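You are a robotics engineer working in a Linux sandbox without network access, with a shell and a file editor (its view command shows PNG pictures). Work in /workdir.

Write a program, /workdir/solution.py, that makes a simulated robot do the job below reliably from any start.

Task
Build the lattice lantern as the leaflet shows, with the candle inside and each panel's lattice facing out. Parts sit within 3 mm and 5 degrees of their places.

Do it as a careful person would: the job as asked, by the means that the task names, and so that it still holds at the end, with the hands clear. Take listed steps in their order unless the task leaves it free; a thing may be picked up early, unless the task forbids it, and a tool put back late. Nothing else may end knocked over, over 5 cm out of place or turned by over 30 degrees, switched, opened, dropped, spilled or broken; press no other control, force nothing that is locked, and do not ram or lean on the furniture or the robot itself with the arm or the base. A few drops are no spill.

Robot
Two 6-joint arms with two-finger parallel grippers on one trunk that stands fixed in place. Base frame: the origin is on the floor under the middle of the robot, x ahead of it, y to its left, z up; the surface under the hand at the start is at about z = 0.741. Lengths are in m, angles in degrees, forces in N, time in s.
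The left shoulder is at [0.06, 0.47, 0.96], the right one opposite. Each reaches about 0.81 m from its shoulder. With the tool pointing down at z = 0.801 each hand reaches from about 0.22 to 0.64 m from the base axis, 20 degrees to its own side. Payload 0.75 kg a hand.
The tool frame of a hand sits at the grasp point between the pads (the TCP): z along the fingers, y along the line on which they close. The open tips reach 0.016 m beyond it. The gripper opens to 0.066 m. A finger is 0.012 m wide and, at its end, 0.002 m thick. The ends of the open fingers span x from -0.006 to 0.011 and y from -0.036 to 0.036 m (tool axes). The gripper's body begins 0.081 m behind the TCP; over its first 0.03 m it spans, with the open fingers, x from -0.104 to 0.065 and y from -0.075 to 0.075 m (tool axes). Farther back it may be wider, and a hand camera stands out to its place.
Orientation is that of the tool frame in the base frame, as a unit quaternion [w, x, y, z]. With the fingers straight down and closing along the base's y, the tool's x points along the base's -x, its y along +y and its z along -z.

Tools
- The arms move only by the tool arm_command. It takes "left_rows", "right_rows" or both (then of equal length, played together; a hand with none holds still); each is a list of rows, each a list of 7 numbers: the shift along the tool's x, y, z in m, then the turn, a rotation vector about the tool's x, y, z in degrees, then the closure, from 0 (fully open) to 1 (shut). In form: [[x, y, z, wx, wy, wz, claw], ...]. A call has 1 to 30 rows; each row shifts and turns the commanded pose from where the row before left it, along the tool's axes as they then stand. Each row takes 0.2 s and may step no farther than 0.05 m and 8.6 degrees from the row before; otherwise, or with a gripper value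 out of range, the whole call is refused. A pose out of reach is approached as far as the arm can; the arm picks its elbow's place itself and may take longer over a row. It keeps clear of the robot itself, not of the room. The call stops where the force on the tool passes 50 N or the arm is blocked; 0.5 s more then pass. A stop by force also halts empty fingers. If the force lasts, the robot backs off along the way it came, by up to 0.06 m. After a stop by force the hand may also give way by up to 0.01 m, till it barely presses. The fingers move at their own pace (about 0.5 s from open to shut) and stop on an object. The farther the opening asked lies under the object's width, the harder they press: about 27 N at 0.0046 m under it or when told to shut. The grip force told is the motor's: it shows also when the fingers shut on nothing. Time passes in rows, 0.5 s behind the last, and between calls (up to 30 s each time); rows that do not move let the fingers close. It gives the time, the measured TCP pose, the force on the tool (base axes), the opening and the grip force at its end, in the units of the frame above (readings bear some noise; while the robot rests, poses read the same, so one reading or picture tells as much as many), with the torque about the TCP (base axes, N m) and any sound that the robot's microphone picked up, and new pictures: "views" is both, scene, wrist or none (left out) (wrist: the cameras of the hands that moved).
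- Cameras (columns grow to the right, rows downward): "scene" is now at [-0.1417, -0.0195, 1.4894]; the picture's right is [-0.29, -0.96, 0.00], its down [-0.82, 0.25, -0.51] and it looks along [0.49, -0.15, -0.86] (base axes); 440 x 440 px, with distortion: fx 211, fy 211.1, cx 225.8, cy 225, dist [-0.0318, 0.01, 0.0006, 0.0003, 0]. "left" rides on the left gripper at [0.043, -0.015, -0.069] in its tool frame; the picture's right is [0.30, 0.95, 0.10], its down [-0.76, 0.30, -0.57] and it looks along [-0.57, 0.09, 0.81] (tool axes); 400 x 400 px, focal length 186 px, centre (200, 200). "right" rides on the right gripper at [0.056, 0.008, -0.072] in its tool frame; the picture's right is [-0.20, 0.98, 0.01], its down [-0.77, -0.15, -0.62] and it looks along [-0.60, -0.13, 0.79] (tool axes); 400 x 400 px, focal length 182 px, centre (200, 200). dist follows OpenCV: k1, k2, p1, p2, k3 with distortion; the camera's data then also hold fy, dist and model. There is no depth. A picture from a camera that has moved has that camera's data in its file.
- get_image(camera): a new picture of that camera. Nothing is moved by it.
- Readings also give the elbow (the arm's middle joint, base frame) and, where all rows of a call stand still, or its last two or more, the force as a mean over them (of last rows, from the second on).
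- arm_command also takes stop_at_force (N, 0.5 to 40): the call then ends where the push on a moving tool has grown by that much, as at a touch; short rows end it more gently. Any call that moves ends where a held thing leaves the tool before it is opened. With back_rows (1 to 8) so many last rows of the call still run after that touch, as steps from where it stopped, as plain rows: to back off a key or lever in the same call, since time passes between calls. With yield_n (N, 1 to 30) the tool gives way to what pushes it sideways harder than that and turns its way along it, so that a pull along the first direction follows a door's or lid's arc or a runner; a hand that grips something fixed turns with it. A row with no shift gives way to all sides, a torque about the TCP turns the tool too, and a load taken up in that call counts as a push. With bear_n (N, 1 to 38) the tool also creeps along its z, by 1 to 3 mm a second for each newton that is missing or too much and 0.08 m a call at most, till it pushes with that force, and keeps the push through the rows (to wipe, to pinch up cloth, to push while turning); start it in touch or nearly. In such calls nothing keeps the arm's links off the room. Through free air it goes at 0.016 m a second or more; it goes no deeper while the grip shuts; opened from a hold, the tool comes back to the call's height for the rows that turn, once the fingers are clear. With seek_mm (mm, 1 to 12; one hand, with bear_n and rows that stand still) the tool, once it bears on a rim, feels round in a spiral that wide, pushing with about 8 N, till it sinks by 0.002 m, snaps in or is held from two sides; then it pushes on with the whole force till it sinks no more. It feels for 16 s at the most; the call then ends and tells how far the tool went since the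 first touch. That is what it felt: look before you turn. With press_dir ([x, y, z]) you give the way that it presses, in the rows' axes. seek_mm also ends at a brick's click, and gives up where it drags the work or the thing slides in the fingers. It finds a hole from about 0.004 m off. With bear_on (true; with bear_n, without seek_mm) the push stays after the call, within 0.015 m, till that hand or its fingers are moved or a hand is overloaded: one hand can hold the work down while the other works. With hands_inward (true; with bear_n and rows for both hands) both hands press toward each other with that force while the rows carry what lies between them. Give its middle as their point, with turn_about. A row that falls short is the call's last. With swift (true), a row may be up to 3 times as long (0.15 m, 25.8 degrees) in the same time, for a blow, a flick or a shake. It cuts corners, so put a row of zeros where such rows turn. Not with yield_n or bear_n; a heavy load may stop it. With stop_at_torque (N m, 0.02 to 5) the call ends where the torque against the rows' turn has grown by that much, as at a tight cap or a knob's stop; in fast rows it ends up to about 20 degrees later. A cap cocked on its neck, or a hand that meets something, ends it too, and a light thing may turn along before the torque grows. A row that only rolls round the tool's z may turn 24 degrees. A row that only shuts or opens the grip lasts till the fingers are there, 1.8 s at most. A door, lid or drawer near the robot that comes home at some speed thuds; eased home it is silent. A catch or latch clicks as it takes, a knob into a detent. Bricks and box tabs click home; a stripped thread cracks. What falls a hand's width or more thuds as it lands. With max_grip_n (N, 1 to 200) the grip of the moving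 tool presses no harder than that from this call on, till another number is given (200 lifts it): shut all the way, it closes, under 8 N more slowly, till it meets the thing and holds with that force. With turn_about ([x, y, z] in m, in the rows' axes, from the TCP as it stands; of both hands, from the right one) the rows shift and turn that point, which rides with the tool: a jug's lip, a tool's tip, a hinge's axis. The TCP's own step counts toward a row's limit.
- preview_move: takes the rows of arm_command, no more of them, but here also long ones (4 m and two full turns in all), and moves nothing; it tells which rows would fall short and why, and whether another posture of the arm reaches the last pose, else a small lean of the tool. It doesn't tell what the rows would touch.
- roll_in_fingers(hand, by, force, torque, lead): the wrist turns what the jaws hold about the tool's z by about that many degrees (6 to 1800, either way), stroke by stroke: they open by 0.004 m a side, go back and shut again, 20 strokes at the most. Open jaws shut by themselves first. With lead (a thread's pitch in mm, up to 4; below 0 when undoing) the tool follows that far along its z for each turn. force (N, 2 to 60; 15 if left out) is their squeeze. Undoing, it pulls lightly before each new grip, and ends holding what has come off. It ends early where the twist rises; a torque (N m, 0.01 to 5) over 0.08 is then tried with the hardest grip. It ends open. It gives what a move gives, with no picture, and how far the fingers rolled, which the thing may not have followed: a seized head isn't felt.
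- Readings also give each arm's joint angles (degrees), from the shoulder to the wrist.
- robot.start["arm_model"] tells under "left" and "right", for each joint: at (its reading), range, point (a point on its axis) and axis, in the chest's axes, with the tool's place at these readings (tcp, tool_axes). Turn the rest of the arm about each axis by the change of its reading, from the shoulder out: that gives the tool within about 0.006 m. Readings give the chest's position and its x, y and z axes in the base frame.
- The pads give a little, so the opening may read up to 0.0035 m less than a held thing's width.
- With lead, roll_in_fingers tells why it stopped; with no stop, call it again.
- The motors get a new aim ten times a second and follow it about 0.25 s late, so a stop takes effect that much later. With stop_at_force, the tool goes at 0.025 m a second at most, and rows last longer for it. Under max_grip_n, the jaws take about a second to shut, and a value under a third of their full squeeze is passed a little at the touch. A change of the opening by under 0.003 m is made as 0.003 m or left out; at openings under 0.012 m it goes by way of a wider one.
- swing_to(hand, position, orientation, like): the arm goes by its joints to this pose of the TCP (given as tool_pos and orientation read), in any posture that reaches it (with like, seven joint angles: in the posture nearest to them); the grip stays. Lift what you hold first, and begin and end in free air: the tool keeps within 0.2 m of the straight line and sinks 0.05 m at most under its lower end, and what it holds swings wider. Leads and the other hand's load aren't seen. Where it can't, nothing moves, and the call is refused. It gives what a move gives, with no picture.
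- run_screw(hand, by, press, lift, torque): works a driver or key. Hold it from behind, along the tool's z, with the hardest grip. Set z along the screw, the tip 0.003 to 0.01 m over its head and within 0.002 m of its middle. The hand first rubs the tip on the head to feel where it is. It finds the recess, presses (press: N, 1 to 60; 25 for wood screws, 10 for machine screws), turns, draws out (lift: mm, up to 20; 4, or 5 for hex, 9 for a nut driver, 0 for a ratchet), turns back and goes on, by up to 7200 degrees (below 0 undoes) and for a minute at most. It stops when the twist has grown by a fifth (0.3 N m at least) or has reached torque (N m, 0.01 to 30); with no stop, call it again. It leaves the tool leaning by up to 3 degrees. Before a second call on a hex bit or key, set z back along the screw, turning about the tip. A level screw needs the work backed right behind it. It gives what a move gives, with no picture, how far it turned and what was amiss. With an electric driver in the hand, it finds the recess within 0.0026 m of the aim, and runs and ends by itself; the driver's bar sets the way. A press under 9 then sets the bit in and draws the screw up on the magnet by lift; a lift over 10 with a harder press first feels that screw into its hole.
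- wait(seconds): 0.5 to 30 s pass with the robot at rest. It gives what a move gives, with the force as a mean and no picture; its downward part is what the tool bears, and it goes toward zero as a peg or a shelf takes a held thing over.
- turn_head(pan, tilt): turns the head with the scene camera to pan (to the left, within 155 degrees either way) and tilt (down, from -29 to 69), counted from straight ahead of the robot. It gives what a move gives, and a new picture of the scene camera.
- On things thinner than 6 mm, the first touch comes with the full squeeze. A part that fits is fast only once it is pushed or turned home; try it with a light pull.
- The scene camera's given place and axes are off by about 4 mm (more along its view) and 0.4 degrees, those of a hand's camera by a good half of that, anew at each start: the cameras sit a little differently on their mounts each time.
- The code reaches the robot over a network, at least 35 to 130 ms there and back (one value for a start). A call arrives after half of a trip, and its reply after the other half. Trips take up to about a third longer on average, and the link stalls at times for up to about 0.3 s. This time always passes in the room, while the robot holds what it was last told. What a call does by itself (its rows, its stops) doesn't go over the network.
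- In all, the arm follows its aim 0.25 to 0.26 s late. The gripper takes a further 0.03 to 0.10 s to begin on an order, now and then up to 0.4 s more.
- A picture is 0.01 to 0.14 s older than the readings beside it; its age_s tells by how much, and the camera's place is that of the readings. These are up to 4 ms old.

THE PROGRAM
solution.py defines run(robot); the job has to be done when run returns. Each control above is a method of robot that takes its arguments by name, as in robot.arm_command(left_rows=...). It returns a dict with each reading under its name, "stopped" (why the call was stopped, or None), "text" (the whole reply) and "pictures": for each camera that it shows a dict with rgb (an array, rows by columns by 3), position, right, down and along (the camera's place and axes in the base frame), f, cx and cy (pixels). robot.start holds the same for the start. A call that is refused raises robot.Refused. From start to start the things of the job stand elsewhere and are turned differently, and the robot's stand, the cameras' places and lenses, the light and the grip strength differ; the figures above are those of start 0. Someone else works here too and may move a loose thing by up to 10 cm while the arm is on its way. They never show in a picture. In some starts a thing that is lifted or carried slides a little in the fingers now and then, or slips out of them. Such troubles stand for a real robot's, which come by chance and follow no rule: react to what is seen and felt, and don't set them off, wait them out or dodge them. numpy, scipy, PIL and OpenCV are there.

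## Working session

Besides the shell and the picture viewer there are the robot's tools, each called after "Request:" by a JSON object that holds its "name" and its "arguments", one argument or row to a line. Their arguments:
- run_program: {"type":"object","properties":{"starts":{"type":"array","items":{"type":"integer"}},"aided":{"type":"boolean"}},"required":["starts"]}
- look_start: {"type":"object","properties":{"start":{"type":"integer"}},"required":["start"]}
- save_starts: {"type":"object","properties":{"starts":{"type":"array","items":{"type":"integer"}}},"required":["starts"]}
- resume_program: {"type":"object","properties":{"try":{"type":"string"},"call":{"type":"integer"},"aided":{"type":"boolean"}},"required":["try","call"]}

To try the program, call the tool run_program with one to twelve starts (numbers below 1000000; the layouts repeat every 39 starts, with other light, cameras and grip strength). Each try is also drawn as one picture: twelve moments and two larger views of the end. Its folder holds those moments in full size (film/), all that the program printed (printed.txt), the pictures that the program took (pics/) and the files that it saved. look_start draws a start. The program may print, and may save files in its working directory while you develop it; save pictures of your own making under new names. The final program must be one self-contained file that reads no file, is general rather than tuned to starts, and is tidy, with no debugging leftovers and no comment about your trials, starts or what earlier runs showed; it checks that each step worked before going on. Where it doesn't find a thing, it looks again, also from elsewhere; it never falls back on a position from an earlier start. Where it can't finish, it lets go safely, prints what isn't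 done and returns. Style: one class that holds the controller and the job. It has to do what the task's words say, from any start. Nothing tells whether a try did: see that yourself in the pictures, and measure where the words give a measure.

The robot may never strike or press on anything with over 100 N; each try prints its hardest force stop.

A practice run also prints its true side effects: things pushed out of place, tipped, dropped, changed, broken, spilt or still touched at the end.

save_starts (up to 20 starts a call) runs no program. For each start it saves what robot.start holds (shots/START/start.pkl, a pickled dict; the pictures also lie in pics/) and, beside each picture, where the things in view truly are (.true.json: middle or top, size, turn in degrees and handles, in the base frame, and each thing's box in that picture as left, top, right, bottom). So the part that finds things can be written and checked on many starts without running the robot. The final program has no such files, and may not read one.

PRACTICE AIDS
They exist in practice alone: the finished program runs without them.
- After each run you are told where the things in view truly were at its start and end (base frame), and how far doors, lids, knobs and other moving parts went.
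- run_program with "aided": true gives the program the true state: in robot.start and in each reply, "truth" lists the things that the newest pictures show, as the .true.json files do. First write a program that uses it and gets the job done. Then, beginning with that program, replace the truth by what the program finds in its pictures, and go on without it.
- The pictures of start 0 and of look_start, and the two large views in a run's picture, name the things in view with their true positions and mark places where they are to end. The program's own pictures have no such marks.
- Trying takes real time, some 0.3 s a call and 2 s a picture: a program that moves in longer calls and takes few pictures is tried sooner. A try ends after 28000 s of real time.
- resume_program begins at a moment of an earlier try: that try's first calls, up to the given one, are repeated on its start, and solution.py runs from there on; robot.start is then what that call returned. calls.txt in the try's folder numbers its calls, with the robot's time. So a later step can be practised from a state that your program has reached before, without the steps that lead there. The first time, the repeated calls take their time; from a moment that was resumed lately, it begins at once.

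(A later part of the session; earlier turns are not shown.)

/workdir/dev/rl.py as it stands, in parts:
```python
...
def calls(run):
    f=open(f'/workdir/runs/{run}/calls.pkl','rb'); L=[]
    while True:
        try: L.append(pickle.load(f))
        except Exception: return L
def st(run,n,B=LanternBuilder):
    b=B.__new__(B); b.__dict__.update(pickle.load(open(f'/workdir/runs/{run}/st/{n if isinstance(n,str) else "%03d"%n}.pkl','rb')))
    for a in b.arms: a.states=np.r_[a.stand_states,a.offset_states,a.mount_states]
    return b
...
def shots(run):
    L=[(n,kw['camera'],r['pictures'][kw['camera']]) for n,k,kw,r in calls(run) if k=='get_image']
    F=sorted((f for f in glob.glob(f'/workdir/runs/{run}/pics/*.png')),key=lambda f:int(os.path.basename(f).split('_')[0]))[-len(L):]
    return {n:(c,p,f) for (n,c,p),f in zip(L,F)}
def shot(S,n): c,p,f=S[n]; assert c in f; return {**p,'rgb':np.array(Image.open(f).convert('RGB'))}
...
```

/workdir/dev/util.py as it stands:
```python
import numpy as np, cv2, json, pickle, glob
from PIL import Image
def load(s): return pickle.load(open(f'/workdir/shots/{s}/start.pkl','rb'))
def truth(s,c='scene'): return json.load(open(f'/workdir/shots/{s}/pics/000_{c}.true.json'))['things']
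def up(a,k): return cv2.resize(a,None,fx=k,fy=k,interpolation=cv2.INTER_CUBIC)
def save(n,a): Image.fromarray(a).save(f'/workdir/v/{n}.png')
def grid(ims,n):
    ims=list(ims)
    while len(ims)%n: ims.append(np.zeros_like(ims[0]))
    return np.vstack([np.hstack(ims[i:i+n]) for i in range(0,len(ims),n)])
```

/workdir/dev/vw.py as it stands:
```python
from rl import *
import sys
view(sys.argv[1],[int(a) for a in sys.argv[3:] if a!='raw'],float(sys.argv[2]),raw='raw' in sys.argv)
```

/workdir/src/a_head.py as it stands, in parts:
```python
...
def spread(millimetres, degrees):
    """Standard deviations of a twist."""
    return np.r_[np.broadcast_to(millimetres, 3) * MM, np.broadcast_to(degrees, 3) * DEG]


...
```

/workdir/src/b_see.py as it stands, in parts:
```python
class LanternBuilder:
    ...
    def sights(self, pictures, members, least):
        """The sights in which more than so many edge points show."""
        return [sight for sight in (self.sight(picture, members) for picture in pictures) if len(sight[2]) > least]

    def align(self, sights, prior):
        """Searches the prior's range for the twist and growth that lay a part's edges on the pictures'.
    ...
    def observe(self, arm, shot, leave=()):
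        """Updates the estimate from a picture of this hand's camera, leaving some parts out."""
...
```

View /workdir/v/a.png

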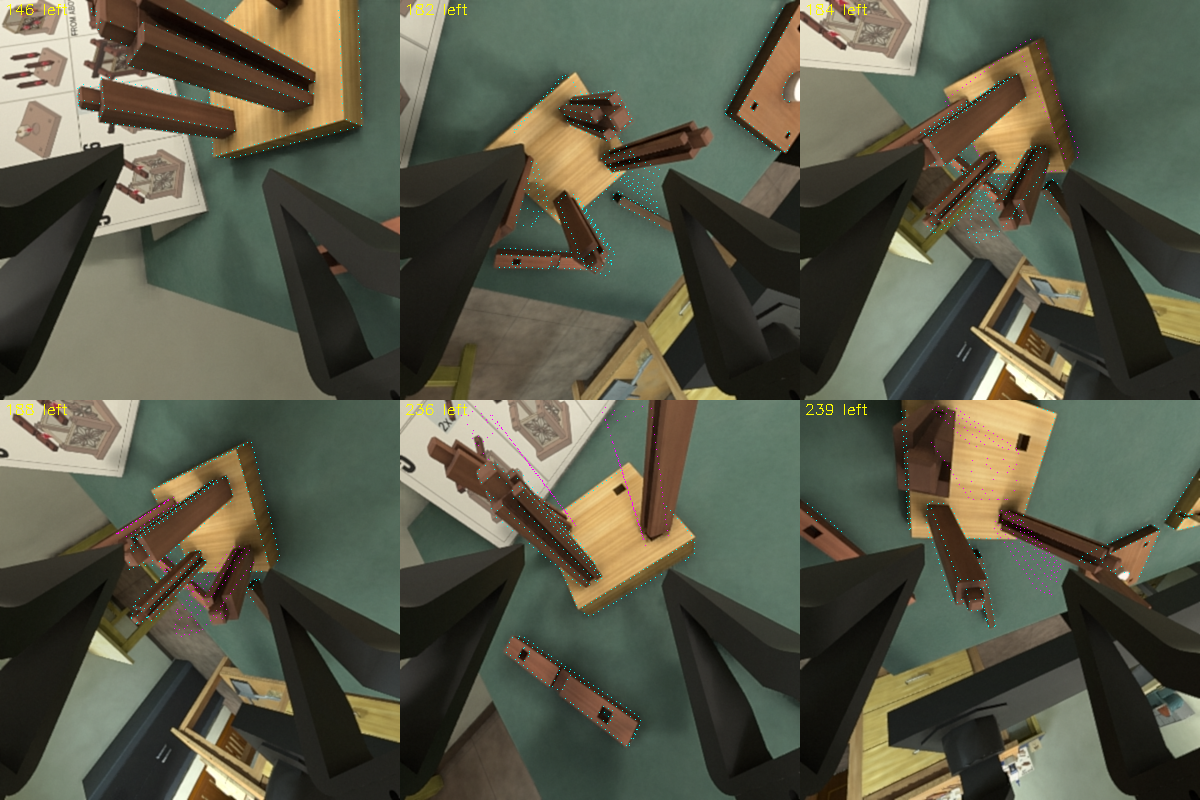

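```bash
cd /workdir/dev; python vw.py 032_start54 1 150 165 168 171 174 177 180 192 216; sed -n '160,166p' ../runs/032_start54/calls.txt | cut -c1-200; cat r4.py
```

```text
160 384.6 s arm_command
161 386.3 s arm_command
162 388.7 s arm_command
163 390.5 s arm_command
164 395.5 s arm_command
165 395.5 s get_image
166 398.7 s arm_command
# nearest approach of hand, load, forearm (commanded path) to a part
from rl import *
import sys
run,a,c,ref=sys.argv[1],*map(int,sys.argv[2:5]); name=sys.argv[5]; b=st(run,ref); C=calls(run); S=shots(run); p=[q for q in b.parts if q.name==name][0]; obs=[(b.pose(p),h) for h in b.hulls(p)]
out=[]; hp=[n for n in S if S[n][0]!='scene']
for n,k,kw,r in C[a-1:c]:
    if k=='get_image' and kw['camera']!='scene':
        s=st(run,n); q=[q for q in s.parts if q.name==name][0]; pic=s.picture(s.arms[kw['camera']=='right'],shot(S,n))
        if q.local is not None and s.sights([pic],[q],25): out.append('[%d sees %.2f]'%(n,s.agreement([q],[pic])))
    if k!='arm_command': continue
    h=list(kw)[0][:-5]; arm=b.arms[h=='right']; b.read([x for x in C[:n-1] if x[1]!='get_image'][-1][3]); T=b.tool(arm); P=[T]
    for row in kw[h+'_rows']:
        st_=np.r_[row[:3],np.array(row[3:6])*DEG]; P+= [T@twist(st_*f) for f in (.25,.5,.75,1)]; T=P[-1]
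    P=np.array(P); ce,ra=hand_balls(arm.opening,.006); G={'hand':gaps(apply(P,ce),ra,obs)}
    s=st(run,min(m for m in hp if m>n)); q=s.arms[h=='right'].part
    if q and arm.opening<.03: G['load']=gaps(apply(P@q.local,np.vstack([box_points(x,.006) for x in s.hulls(q)])),np.zeros(1),obs)
    fr=arm.stand@links(b.solve(arm,P)+arm.offsets)[3]; G['fore']=gaps(apply(fr,np.linspace(0,.38,20)[:,None]*[1,0,0]),np.array([.03]),obs)
    for key,g in G.items():
        if g.min()<.039: out.append('%d %s %s %.0fmm@%.1f/%d'%(n,h,key,g.min()*1000,g.argmin()/4,len(P)/4))
print(*out,sep='  ')
```

View /workdir/v/a.png

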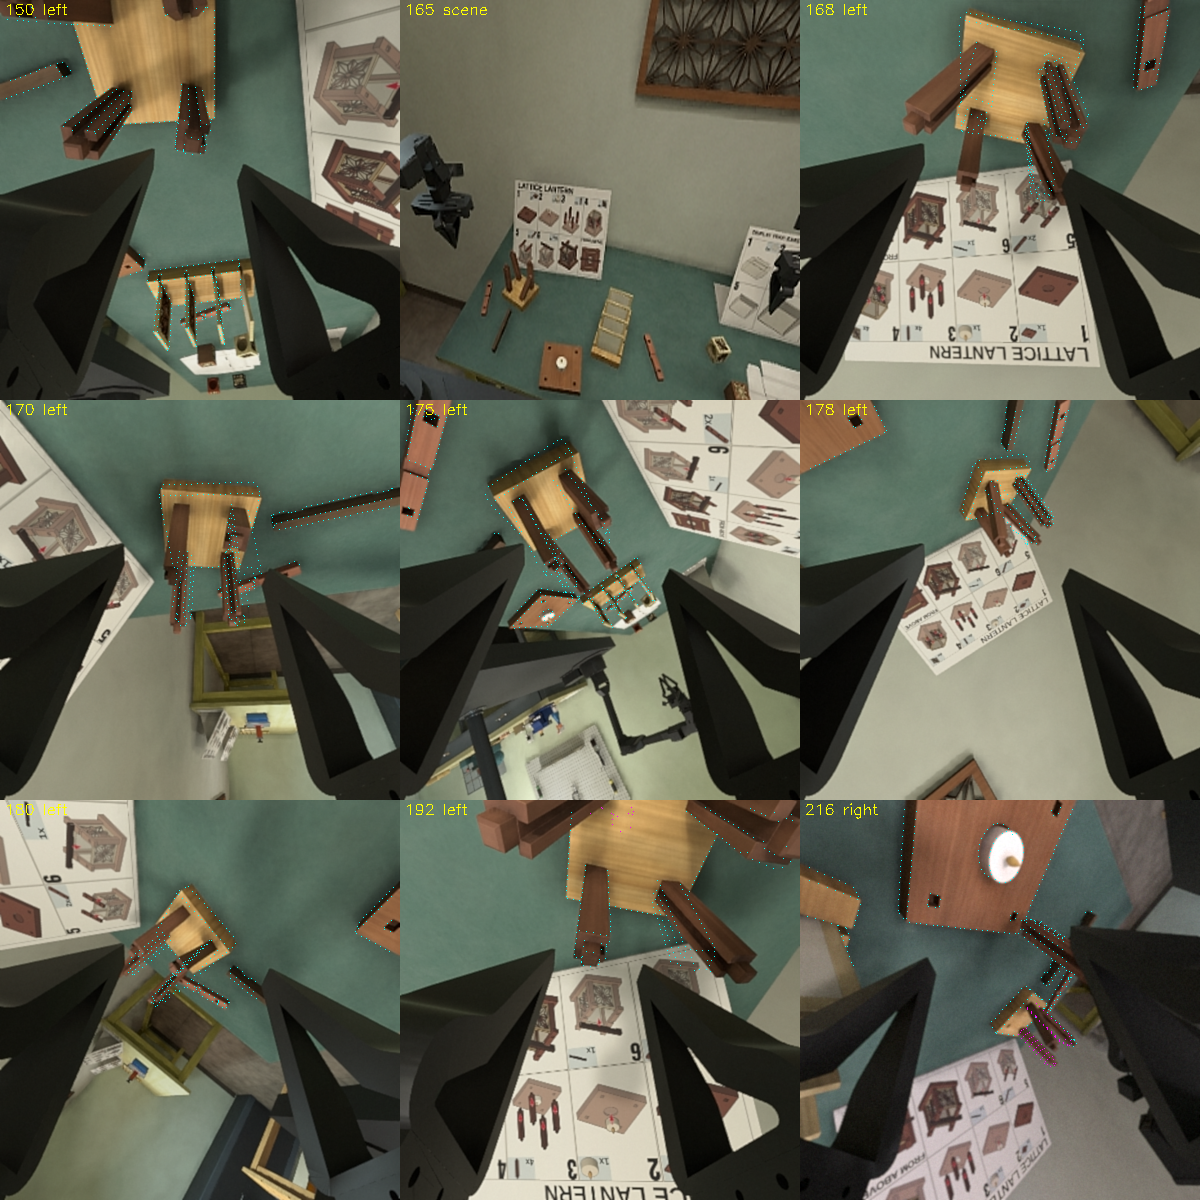

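```bash
cd /workdir/dev; python r4.py 032_start54 140 200 150 'post 4'; echo; python r4.py 032_start54 140 200 150 'post 2'; cat > z2.py <<'E'
from rl import *
import sys
run=sys.argv[1]; S=shots(run); C=calls(run)
for name in sys.argv[4:]:
  print(name)
  for n in S:
    if int(sys.argv[2])<=n<=int(sys.argv[3]) and S[n][0]!='scene':
        b=st(run,n); q=[q for q in b.parts if q.name==name][0]
        if q.local is None: continue
        pic=b.observe(b.arms[S[n][0]=='right'],shot(S,n),[q])
        s=b.sights([pic],[q],25)
        if s:
            step,sc=b.align(s,np.diag([*spread((1,1,1),(6,6,3))**2,0])); print('  ',n,'t=%.0f'%C[n-2][3].get('clock',0),step[:6]*U,'%.2f'%sc,len(s[0][2]))
E
python z2.py 032_start54 140 240 'post 4' 'post 2' 'post 3'
```

```text
[141 sees 0.40]  [143 sees 0.42]  [150 sees 0.48]  152 left hand 33mm@3.0/6  153 left hand 27mm@3.0/6  154 left hand 24mm@2.0/5  155 left hand 23mm@0.0/6  156 left hand 22mm@1.0/5  157 left hand 22mm@0.0/5  158 left hand 14mm@4.8/6  159 left hand 20mm@2.0/5  160 left hand 22mm@0.0/5  161 left hand 24mm@0.0/5  162 left hand 32mm@0.0/8  [168 sees 0.12]  [170 sees 0.14]  [172 sees 0.06]  [175 sees 0.20]  [178 sees 0.13]  [180 sees 0.06]  181 left hand 7mm@17.8/19  [182 sees 0.06]  183 left hand 32mm@0.0/22  [184 sees 0.10]  [186 sees 0.12]  [188 sees 0.10]  190 left hand 31mm@28.0/30  [192 sees 0.09]  195 left hand 36mm@2.0/5  196 left hand 32mm@1.0/4  197 left hand 34mm@0.0/5  198 left hand 33mm@0.0/5  199 left hand 33mm@0.0/11  200 left load 34mm@4.2/26

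140 left hand 27mm@2.8/3  [141 sees 0.48]  142 left hand 27mm@0.0/18  [143 sees 0.38]  [146 sees 0.55]  148 left hand 26mm@12.5/30  155 left hand 38mm@0.0/6  156 left hand 37mm@0.0/5  157 left hand 38mm@0.0/5  158 left hand 25mm@5.8/6  160 left hand 36mm@2.0/5  161 left hand 38mm@0.0/5  162 left hand 38mm@0.0/8  [168 sees 0.24]  [170 sees 0.23]  [172 sees 0.03]  [175 sees 0.16]  [178 sees 0.23]  [180 sees 0.20]  181 left hand 1mm@16.0/19  [182 sees 0.18]  183 left hand 19mm@0.0/22  185 left hand 11mm@23.8/24  [186 sees 0.10]  187 left hand 25mm@0.0/24  [188 sees 0.60]  190 left hand 35mm@28.8/30  [192 sees 0.14]  194 left hand 39mm@3.0/6  195 left hand 30mm@3.8/5  196 left hand 26mm@1.0/4  197 left hand 26mm@0.0/5  198 left hand 26mm@0.0/5  199 left hand 34mm@0.0/11
post 4
   141 t=339 [-0.1 -0.2  0.5 -1.1  0.5 -3.9] 0.42 231
   143 t=344 [-0.9  0.4 -0.1  0.2  0.6  1.8] 0.42 151
   150 t=368 [-1.4 -1.7 -0.5 -0.4  0.5 -1.7] 0.47 140
   168 t=401 [ 1.8  2.3  0.  19.8 11.4  4. ] 0.39 97
   170 t=405 [-1.5  1.1  0.7 18.1  9.1 10.8] 0.33 148
   172 t=409 [-3.1 -0.4  2.7 18.4 11.2  3.5] 0.41 141
   175 t=419 [ 0.4 -0.7  2.1 21.6  9.  10.4] 0.32 84
   178 t=427 [-1.   1.9  0.7 15.1 15.3  8. ] 0.30 76
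   180 t=432 [-1.5  0.8  0.7 16.5 12.1  8.7] 0.32 127
   182 t=460 [ -2.9   0.1   0.8  20.2  14.1 -13.9] 0.42 162
   184 t=466 [-1.   1.5  0.1 17.5  9.8 10. ] 0.37 209
   186 t=471 [-2.1 -0.5  0.2  6.  13.7  4.5] 0.37 188
   188 t=477 [ 0.8  0.7 -0.5 17.1  9.2  9.6] 0.36 200
   192 t=487 [-1.  -2.1  2.6 17.4 13.3  7.2] 0.32 26
   216 t=560 [-2.2 -0.2 -0.2 12.8 14.7  1.6] 0.43 108
   219 t=562 [-1.2  0.6 -0.3 13.1 14.1  1.6] 0.42 108
   225 t=572 [-2.5  1.  -0.4 12.5 15.   1.2] 0.42 108
   230 t=578 [-1.7  1.2  0.5 11.2 14.6  1.1] 0.40 108
   236 t=597 [ 1.5  0.5 -0.2 11.5  1.  -6.7] 0.39 219
   239 t=606 [-1.5  0.1 -0.   4.2 15.  -0.2] 0.39 224
post 2
   141 t=339 [ 1.5 -1.  -1.4 -0.3  0.6 -0. ] 0.47 256
   143 t=344 [-0.7 -0.5 -0.9 -0.4  0.2 -0.2] 0.38 126
   146 t=355 [ 0.2  0.3 -0.6 -4.3  2.3 -1.6] 0.58 183
   168 t=401 [-1.   0.7 -0.2  1.2 -4.4  6.9] 0.30 150
   170 t=405 [  0.8   3.3   0.   -2.9 -13.1  -8.1] 0.32 132
   172 t=409 [ 0.1  0.2 -0.4 -5.4 -7.2 -0.1] 0.22 75
   175 t=419 [  2.    1.8  -1.1  -2.9 -10.  -11.5] 0.34 81
   178 t=427 [ -0.7   0.1   1.   -3.4 -13.8   8. ] 0.32 61
   180 t=432 [  0.2  -1.2   0.7  -0.9 -23.6  -5.1] 0.36 93
   182 t=460 [ 0.4  0.4 -1.3 -5.3 -5.1 11.5] 0.29 73
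   184 t=466 [-2.2 -0.5  1.6  0.3 -5.  -0.3] 0.63 120
   186 t=471 [  0.2  -2.4  -0.8  -0.8 -13.1  -4.5] 0.34 122
   188 t=477 [-0.9  0.3  1.3 -0.2 -5.6 -0.4] 0.60 118
   192 t=487 [  0.4   0.6   0.2  -0.9 -15.6  -6. ] 0.48 169
   216 t=560 [-0.4  0.1  1.1  1.2 -8.6 -8.8] 0.34 90
   219 t=562 [ -0.4   0.6   2.2   1.  -11.9  -9.4] 0.34 90
   225 t=572 [ -0.8   0.2   1.8   0.2 -12.5  -8.1] 0.34 90
   230 t=578 [ -0.6   0.2   1.7   0.3 -12.1  -7.5] 0.34 90
   236 t=597 [  0.8   0.7   1.2  -6.3 -16.2  -3.6] 0.32 223
   239 t=606 [  1.1  -0.9   0.5  -0.7 -14.   -6.8] 0.36 183
post 3
   141 t=339 [ 0.9 -0.3 -1.3 -1.9  0.5 -2.1] 0.37 106
   143 t=344 [ 0.9 -0.7 -1.3 -0.1  0.1 -0.7] 0.41 86
   146 t=355 [-0.8  0.6 -1.3 -0.8 -1.4  1.6] 0.53 273
   150 t=368 [-0.8 -1.3  0.5 -0.2  0.9 -0.1] 0.64 41
   168 t=401 [-1.9 -0.4  0.1  1.  -2.   5.8] 0.32 216
   170 t=405 [-3.9 -1.2 -0.1  1.  -1.4  5.4] 0.31 105
   172 t=409 [-0.3 -2.3 -0.5  0.1 -2.9  4.5] 0.38 72
   175 t=419 [-5.2  0.  -2.2 -0.4 -0.6  0.3] 0.38 109
   178 t=427 [-0.6  0.1  0.4 -1.4  1.1  1.7] 0.41 149
   180 t=432 [ 0.3  1.2 -0.6 -1.7 -0.8  6.5] 0.25 67
   182 t=460 [-2.1 -2.8 -0.6  0.3 -2.2 -0. ] 0.39 169
   184 t=466 [ 1.  -0.7 -1.5  3.9  1.8 10.4] 0.39 189
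   186 t=471 [ 1.4  1.3 -0.7  0.2 -0.  10.5] 0.46 76
   188 t=477 [ 1.  -0.9 -0.2  0.2  0.2  8.3] 0.41 179
   192 t=487 [ 0.8 -1.1 -0.6 -0.5 -0.1  8.8] 0.52 90
   209 t=536 [ 1.1 -0.1  0.9 12.6 -0.8 -9.6] 0.48 64
   216 t=560 [-1.4  0.4 -0.9 -4.3  0.8  2.7] 0.39 27
   219 t=562 [-0.1  0.2 -1.  -3.7  0.3  4.5] 0.38 27
   230 t=578 [-0.5  0.4 -1.1 -3.2  0.5  4.6] 0.39 27
   236 t=597 [-0.4 -0.4 -0.8 -0.2 -0.2  9.3] 0.37 337
   239 t=606 [ 1.6  1.7 -0.1  0.2 -0.8 10.2] 0.45 153
```

```bash
cd /workdir/runs; for s in 53 56; do echo == $s; awk '/=== step handle/{f=1} f' 032_start$s/log.txt | cut -c1-130 | sed 's/confirm base 1//' ; done
```

```text
== 53
654 === step handle cpu=90 s=1.0524 z=0.7344
660   refit handle 1 0.56 [-0.  -0.3  0.   0.   0.  -0. ]
660  pick handle 1 right tilt 12 [ 0.   0.  13.5] skew 0
663    confirm handle 1 0.64 [ 379.4 -354. ] 74.8
668   closed w=11.5 [ 0.4  0.2  0.2  0.1  0.1 -0. ]
669  insert handle 1 right [  0.    0.  143.1]
675   refit handle 1 0.49 [-0.7 -0.1 -0.  -0.  -0.1  0.1]
675     0.50 [366.9   2.3] 87.5 now [ 3.3 -1.7 29.3 -0.3 -0.2  0.3]
676       low  17.5 [ 1.9  0.9 13.9  0.4 -0.3  0.1]
678   refit handle 1 0.43 [ 0.6  0.1  0.6  0.  -0.   0.1]
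678     0.50 [366.9   2.2] 87.6 now [ 1.9  0.9 14.4  0.4 -0.2  0.1]
682       land [-0.5 -2.5  6.2 -0.5  0.4  0.1]
682       rub [-0.5 -2.5  6.2 -0.5  0.4  0.1]
688   refit handle 1 0.44 [-1.4  0.2  0.1 -0.  -0.3  0.2]
688     0.48 [366.8   2.5] 87.7 now [ 0.9 -0.5 17.3 -0.2 -0.3  0.1]
688       peck 10 drift [-0. -0.] [-0.5 -2.5]
692       land [-1.   0.1  4.1 -0.3  0.3  0.4]
692       rub [-1.   0.1  4.1 -0.3  0.3  0.4]
697   refit handle 1 0.46 [-0.1  0.  -0.2  0.   1.6 -0. ]
697     0.49 [367.2   3. ] 87.6 now [ 1.1 -0.2  2.5 -0.1  2.1  1.5]
699    missed left handle 1:1
700   refit handle 1 0.49 [-0.7  0.1  0.3  0.  -0.3 -1. ]
700     0.48 [367.2   2.6] 87.6 now [-1.  -1.1 20.  -0.3 -0.1 -1.2]
700       peck 10 drift [ 0.  -0.6] [-1.   0.1]
706       land [-0.1 -1.4  5.1 -0.7  0.5  0. ]
706       rub [-0.1 -1.4  5.1 -0.7  0.5  0. ]
712   refit handle 1 0.49 [ 0.4 -0.2  0.1  0.  -1.4 -0.1]
712     0.49 [367.1   2.6] 87.6 now [-0.8 -1.1 19.6 -0.3 -1.4 -0.4]
712       peck 10 drift [-0.5 -0.2] [-0.1 -1.4]
717       land [-1.2 -0.3  5.9 -0.5  0.2  0.3]
717       rub [-1.2 -0.3  5.9 -0.5  0.2  0.3]
723   refit handle 1 0.46 [ 0.4  0.3  0.3 -0.  -0.2 -0. ]
723     0.49 [367.    2.3] 87.6 now [ 0.2 -0.6 17.7 -0.  -0.3  0. ]
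723       peck 10 drift [ 0.1 -0.7] [-1.2 -0.3]
727       land [-1.  -0.1  6.1 -0.5  0.6  0.1]
727       rub [-1.  -0.1  6.1 -0.5  0.6  0.1]
733   refit handle 1 0.48 [ 0.6 -0.1  0.2 -0.  -1.5  0.1]
733     0.50 [366.8   2.6] 87.7 now [-0.6  0.2 18.8  0.1 -1.3 -0.1]
733       peck 10 drift [-0.3  0.4] [-1.  -0.1]
738       land [-2.4 -0.7  6.3 -0.4  0.4 -0.1]
738       rub [-2.4 -0.7  6.3 -0.4  0.4 -0.1]
744   refit handle 1 0.45 [ 0.4  0.1 -0.2 -0.  -1.6 -0.1]
744     0.50 [367.    2.7] 87.7 now [ 0.7 -1.  16.3  0.1 -1.3 -0.4]
744       peck 10 drift [ 0.4 -0.1] [-2.4 -0.7]
747       land [ 0.2 -0.9  5.9 -0.9  0.4 -0.1]
747       rub [ 0.2 -0.9  5.9 -0.9  0.4 -0.1]
753   refit handle 1 0.48 [-0.1  0.1  0.5  0.  -1.1  0. ]
753     0.49 [367.    2.7] 87.7 now [-1.1 -1.1 21.1 -0.4 -0.8 -0.5]
753       peck 10 drift [-0.6 -1.5] [ 0.2 -0.9]
759       land [-1.9  0.4  6.2 -0.4  0.3  0.1]
759       rub [-1.9  0.4  6.2 -0.4  0.3  0.1]
765   refit handle 1 0.44 [-0.6  0.2  0.3 -0.  -0.8 -0. ]
765     0.49 [367.1   2.5] 87.6 now [ 1.  -1.3 17.9  0.  -0.8 -0.2]
765       peck 10 drift [ 0.5 -1.4] [-1.9  0.4]
765   PECKS handle 8 8
766       low  28.5 [-0.1 -2.8 28.1 -0.  -0.1 -0.2]
766 PRINT Trouble: handle 1 does not go into its seat
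773   refit base 1 0.46 [0.2 0.3 0.  0.  0.  0.1]
773 === step handle cpu=96 s=1.0526 z=0.7343
773  insert handle 1 right [  0.    0.  143.2]
778   refit handle 1 0.45 [ 0.2  0.1 -0.3 -0.  -0.1  0. ]
778     0.49 [366.8   2.5] 87.7 now [ 1.9  1.2 19.6  0.1 -1.3 -0.4]
779       low  17.5 [ 0.1  0.  16.3 -0.  -0.7  0.2]
781   refit handle 1 0.42 [-0.3  0.  -0.1 -0.  -0.1  0.1]
781     0.49 [366.7   2.7] 87.7 now [-0.2  0.2 16.4 -0.  -0.8  0.2]
785       land [-0.7 -3.1  6.3 -0.5  0.1  0.3]
785       rub [-0.7 -3.1  6.3 -0.5  0.1  0.3]
789    missed left base 1:1
790    missed right post 3:1
790   refit handle 1 0.45 [-0.4 -0.1  0.1 -0.  -0.6 -0. ]
790     0.47 [367.9   4.6] 87.7 now [-0.2 -0.5  1.1  0.  -0.5  0.1]
790       peck 10 drift [-0. -0.] IN
790   PECKS handle 1 1
794  check handle 1
794   refit handle 1 0.50 [-0.3 -0.2  0.1 -0.8 -0.   0.3]
794  placed handle 1
800   refit base 1 0.47 [-0.1  0.   0.   0.   0.  -0. ]
801 END fitted 12 cpu 99
== 56
570 === step handle cpu=52 s=0.9237 z=0.7418
575   refit handle 1 0.60 [-0.1 -0.1  0.   0.   0.  -0.1]
575  pick handle 1 left tilt 0 [ 0.   0.  11.4] skew 0
578    missed left handle 1:1
578    confirm handle 1 -0.01 [482.9 453.3] 13.6
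578 PRINT Trouble: handle 1 is not where it was
578 === step handle cpu=53 s=0.9237 z=0.7419
581   detect handle 1 scene 0.29 [569.3 506.7]
587   refit handle 1 0.51 [-4.1 -2.1  0.   0.   0.   0. ]
587  pick handle 1 left tilt 0 [ 0.   0.  11.4] skew 0
591    confirm handle 1 0.64 [565.8 503.7] 14.1
601   closed w=9.9 [-0.2  0.4 -0.3  0.   0.  -0.2]
602  insert handle 1 left [  0.    0.  125.6]
608   refit handle 1 0.40 [ 0.1 -0.1  0.7  0.  -0.1  0. ]
608     0.47 [459.6 112.7] 165.9 now [-0.6 -0.8 32.9 -0.2  0.6 -0. ]
609       low  16.2 [-0.4 -0.3 17.2 -0.1  0.4 -0. ]
611   refit handle 1 0.42 [-0.1 -0.1 -0.2 -0.  -0.2 -0. ]
611     0.49 [459.5 112.8] 165.9 now [-0.4 -0.4 16.9 -0.1  0.4 -0. ]
615       land [-2.3 -0.5  4.8  0.1  0.7  0.5]
615       rub [-2.3 -0.5  4.8  0.1  0.7  0.5]
621   refit handle 1 0.39 [-0.5  0.  -0.1  0.   1.9  0. ]
621     0.50 [459.6 112.6] 165.9 now [ 0.6 -1.   9.8 -0.2  1.9  0.2]
621       peck 10 drift [-0. -0.] [-2.3 -0.5]
625       land [-0.7  0.8  4.5  0.1  0.5 -0. ]
625       rub [-0.7  0.8  4.5  0.1  0.5 -0. ]
631   refit handle 1 0.43 [-0.1  0.   0.5  0.  -1.1  0.2]
631     0.50 [459.6 112.7] 165.8 now [ 0.5 -0.3 19.3 -0.2 -0.7 -0. ]
631       peck 10 drift [-0.6 -0.3] [-0.7  0.8]
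635       land [-1.6  0.5  2.9  0.3  0.3  0.2]
635       rub [-1.6  0.5  2.9  0.3  0.3  0.2]
640   refit handle 1 0.38 [-0.4  0.6 -0.   0.  -2.5  0.1]
640     0.48 [460.2 112.1] 165.9 now [-0.8  0.5  2.5  0.4 -2.2  0.1]
643   refit handle 1 0.40 [-0.8  0.2  0.6 -0.  -0.4  0.4]
643     0.50 [459.6 112.6] 165.9 now [-0.1  1.3 15.9  0.1 -0.1  0.2]
643       peck 10 drift [0.2 0.1] [-1.6  0.5]
646       land [-1.1 -0.8  5.2  0.   0.6 -0.4]
646       rub [-1.1 -0.8  5.2  0.   0.6 -0.4]
652   refit handle 1 0.41 [ 0.5 -0.  -0.4 -0.  -1.  -0.3]
652     0.51 [459.4 112.6] 165.9 now [ 0.6 -2.1 14.8 -0.2 -1.  -0.3]
652       peck 10 drift [-0.5  0.7] [-1.1 -0.8]
659       land [-1.2  0.3  2.7  0.5  0.1  0.3]
661   refit handle 1 0.42 [ 0.1  0.3  0.4  0.  -2.7  0.2]
661     0.52 [460.  112.4] 165.9 now [ 0.1  0.4  3.   0.5 -2.6  0.2]
661       rub [ 0.1  0.4  3.   0.5 -2.6  0.2]
667   refit handle 1 0.40 [ 0.3 -0.3  0.5 -0.  -3.   0.2]
667     0.51 [459.5 112.9] 165.7 now [ 1.8  0.6 13.2  0.2 -3.7  0.1]
667       peck 10 drift [-0.3  0.4] [-1.2  0.3]
670       land [-0.2  1.3  3.3  0.4  0.7 -0. ]
670       rub [-0.2  1.3  3.3  0.4  0.7 -0. ]
676    missed left post 4:1
676   refit handle 1 0.42 [-0.6  0.3  0.1  0.   1.7 -0.3]
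676     0.51 [459.5 113. ] 165.8 now [ 1.6  0.  14.8 -0.1  1.4 -0.6]
676       peck 10 drift [-0.   0.3] [-0.2  1.3]
679       land [-2.4 -0.7  5.1  0.2  0.8  0.1]
679       rub [-2.4 -0.7  5.1  0.2  0.8  0.1]
685   refit handle 1 0.40 [ 0.5 -0.1 -0.3  0.  -1.4  0. ]
685     0.51 [459.5 112.6] 165.8 now [ 0.6 -1.5 15.1 -0.2 -1.3 -0.1]
685       peck 10 drift [-0.4  1.6] [-2.4 -0.7]
688       land [-1.5  1.9  4.7  0.3  0.8  0.2]
688       rub [-1.5  1.9  4.7  0.3  0.8  0.2]
694   refit handle 1 0.40 [-0.   0.   0.8 -0.  -0.8  0.1]
694     0.50 [459.5 112.8] 165.8 now [ 2.2 -0.9 15.6 -0.5 -0.9 -0.3]
694       peck 10 drift [ 0.6 -1.3] [-1.5  1.9]
694   PECKS handle 8 8
695       low  27.2 [ 1.2 -1.2 26.9 -0.3 -0.3  0.2]
695 PRINT Trouble: handle 1 does not go into its seat
701   refit base 1 0.46 [-0.6  0.2  0.   0.   0.   0.1]
701 === step handle cpu=60 s=0.9238 z=0.7419
701  insert handle 1 left [  0.    0.  125.6]
707   refit handle 1 0.45 [-0.3  0.4  0.4  0.  -0.4  0.2]
707     0.51 [459.5 112.6] 165.8 now [ 0.4  1.5 19.3  0.2 -1.2  0.2]
708       low  16.2 [ 0.4  1.  12.8  0.1 -0.5  0.3]
710   refit handle 1 0.44 [-0.4 -0.1 -0.2 -0.  -0.1 -0. ]
710     0.51 [459.5 112.5] 165.8 now [ 0.1  0.8 12.5  0.1 -0.5  0.3]
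713       land [-1.3 -0.   5.1  0.5  0.6 -0. ]
713       rub [-1.3 -0.   5.1  0.5  0.6 -0. ]
719   refit handle 1 0.41 [ 0.4  0.1 -0.4 -0.  -2.6 -0.3]
719     0.49 [459.5 112.6] 165.8 now [ 2.1 -1.2 14.4  0.  -2.5 -0.7]
719       peck 10 drift [-0. -0.] [-1.3 -0. ]
722       land [-0.7  0.4  5.  -0.1  0.4  0.1]
722       rub [-0.7  0.4  5.  -0.1  0.4  0.1]
728   refit handle 1 0.42 [ 0.2 -0.2  0.3 -0.  -1.9 -0.4]
728     0.47 [459.5 112.6] 165.7 now [ 0.7 -0.4 15.8 -0.6 -2.  -0.1]
728       peck 10 drift [-0.3 -0.1] [-0.7  0.4]
731       land [-0.8 -0.9  5.6  0.3  0.4 -0.2]
731       rub [-0.8 -0.9  5.6  0.3  0.4 -0.2]
737   refit handle 1 0.42 [ 0.2 -0.1  0.4 -0.  -1.   0.1]
737     0.49 [459.6 112.3] 165.8 now [ 1.1 -1.9 14.7 -0.1 -1.  -0.1]
737       peck 10 drift [-0.2 -0.1] [-0.8 -0.9]
740       land [-1.   1.7  5.5  0.3  0.5 -0.3]
740       rub [-1.   1.7  5.5  0.3  0.5 -0.3]
746   refit handle 1 0.44 [ 0.2  0.1  0.1 -0.  -1.1 -0.1]
746     0.49 [459.7 112.3] 165.8 now [ 0.6 -1.4 16.  -0.2 -1.4 -0.1]
746       peck 10 drift [-0.3 -0.4] [-1.   1.7]
750       land [-3.5  0.1  5.3  0.2  0.6  0.1]
750       rub [-3.5  0.1  5.3  0.2  0.6  0.1]
754    missed right handle 1:1
755   refit handle 1 0.43 [ 0.3  0.5 -0.1  0.  -0.4 -0.4]
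755     0.51 [459.9 112.1] 165.7 now [-0.4 -0.1  0.8  0.1  0.1 -0.1]
755       peck 10 drift [-0.3  0.3] IN
755   PECKS handle 5 5
759  check handle 1
759   refit handle 1 0.52 [-0.4  0.7  0.5  1.6  0.1  0.2]
759  placed handle 1
765   refit base 1 0.46 [-0.1 -0.1  0.   0.   0.   0.1]
767 END fitted 12 cpu 64
```

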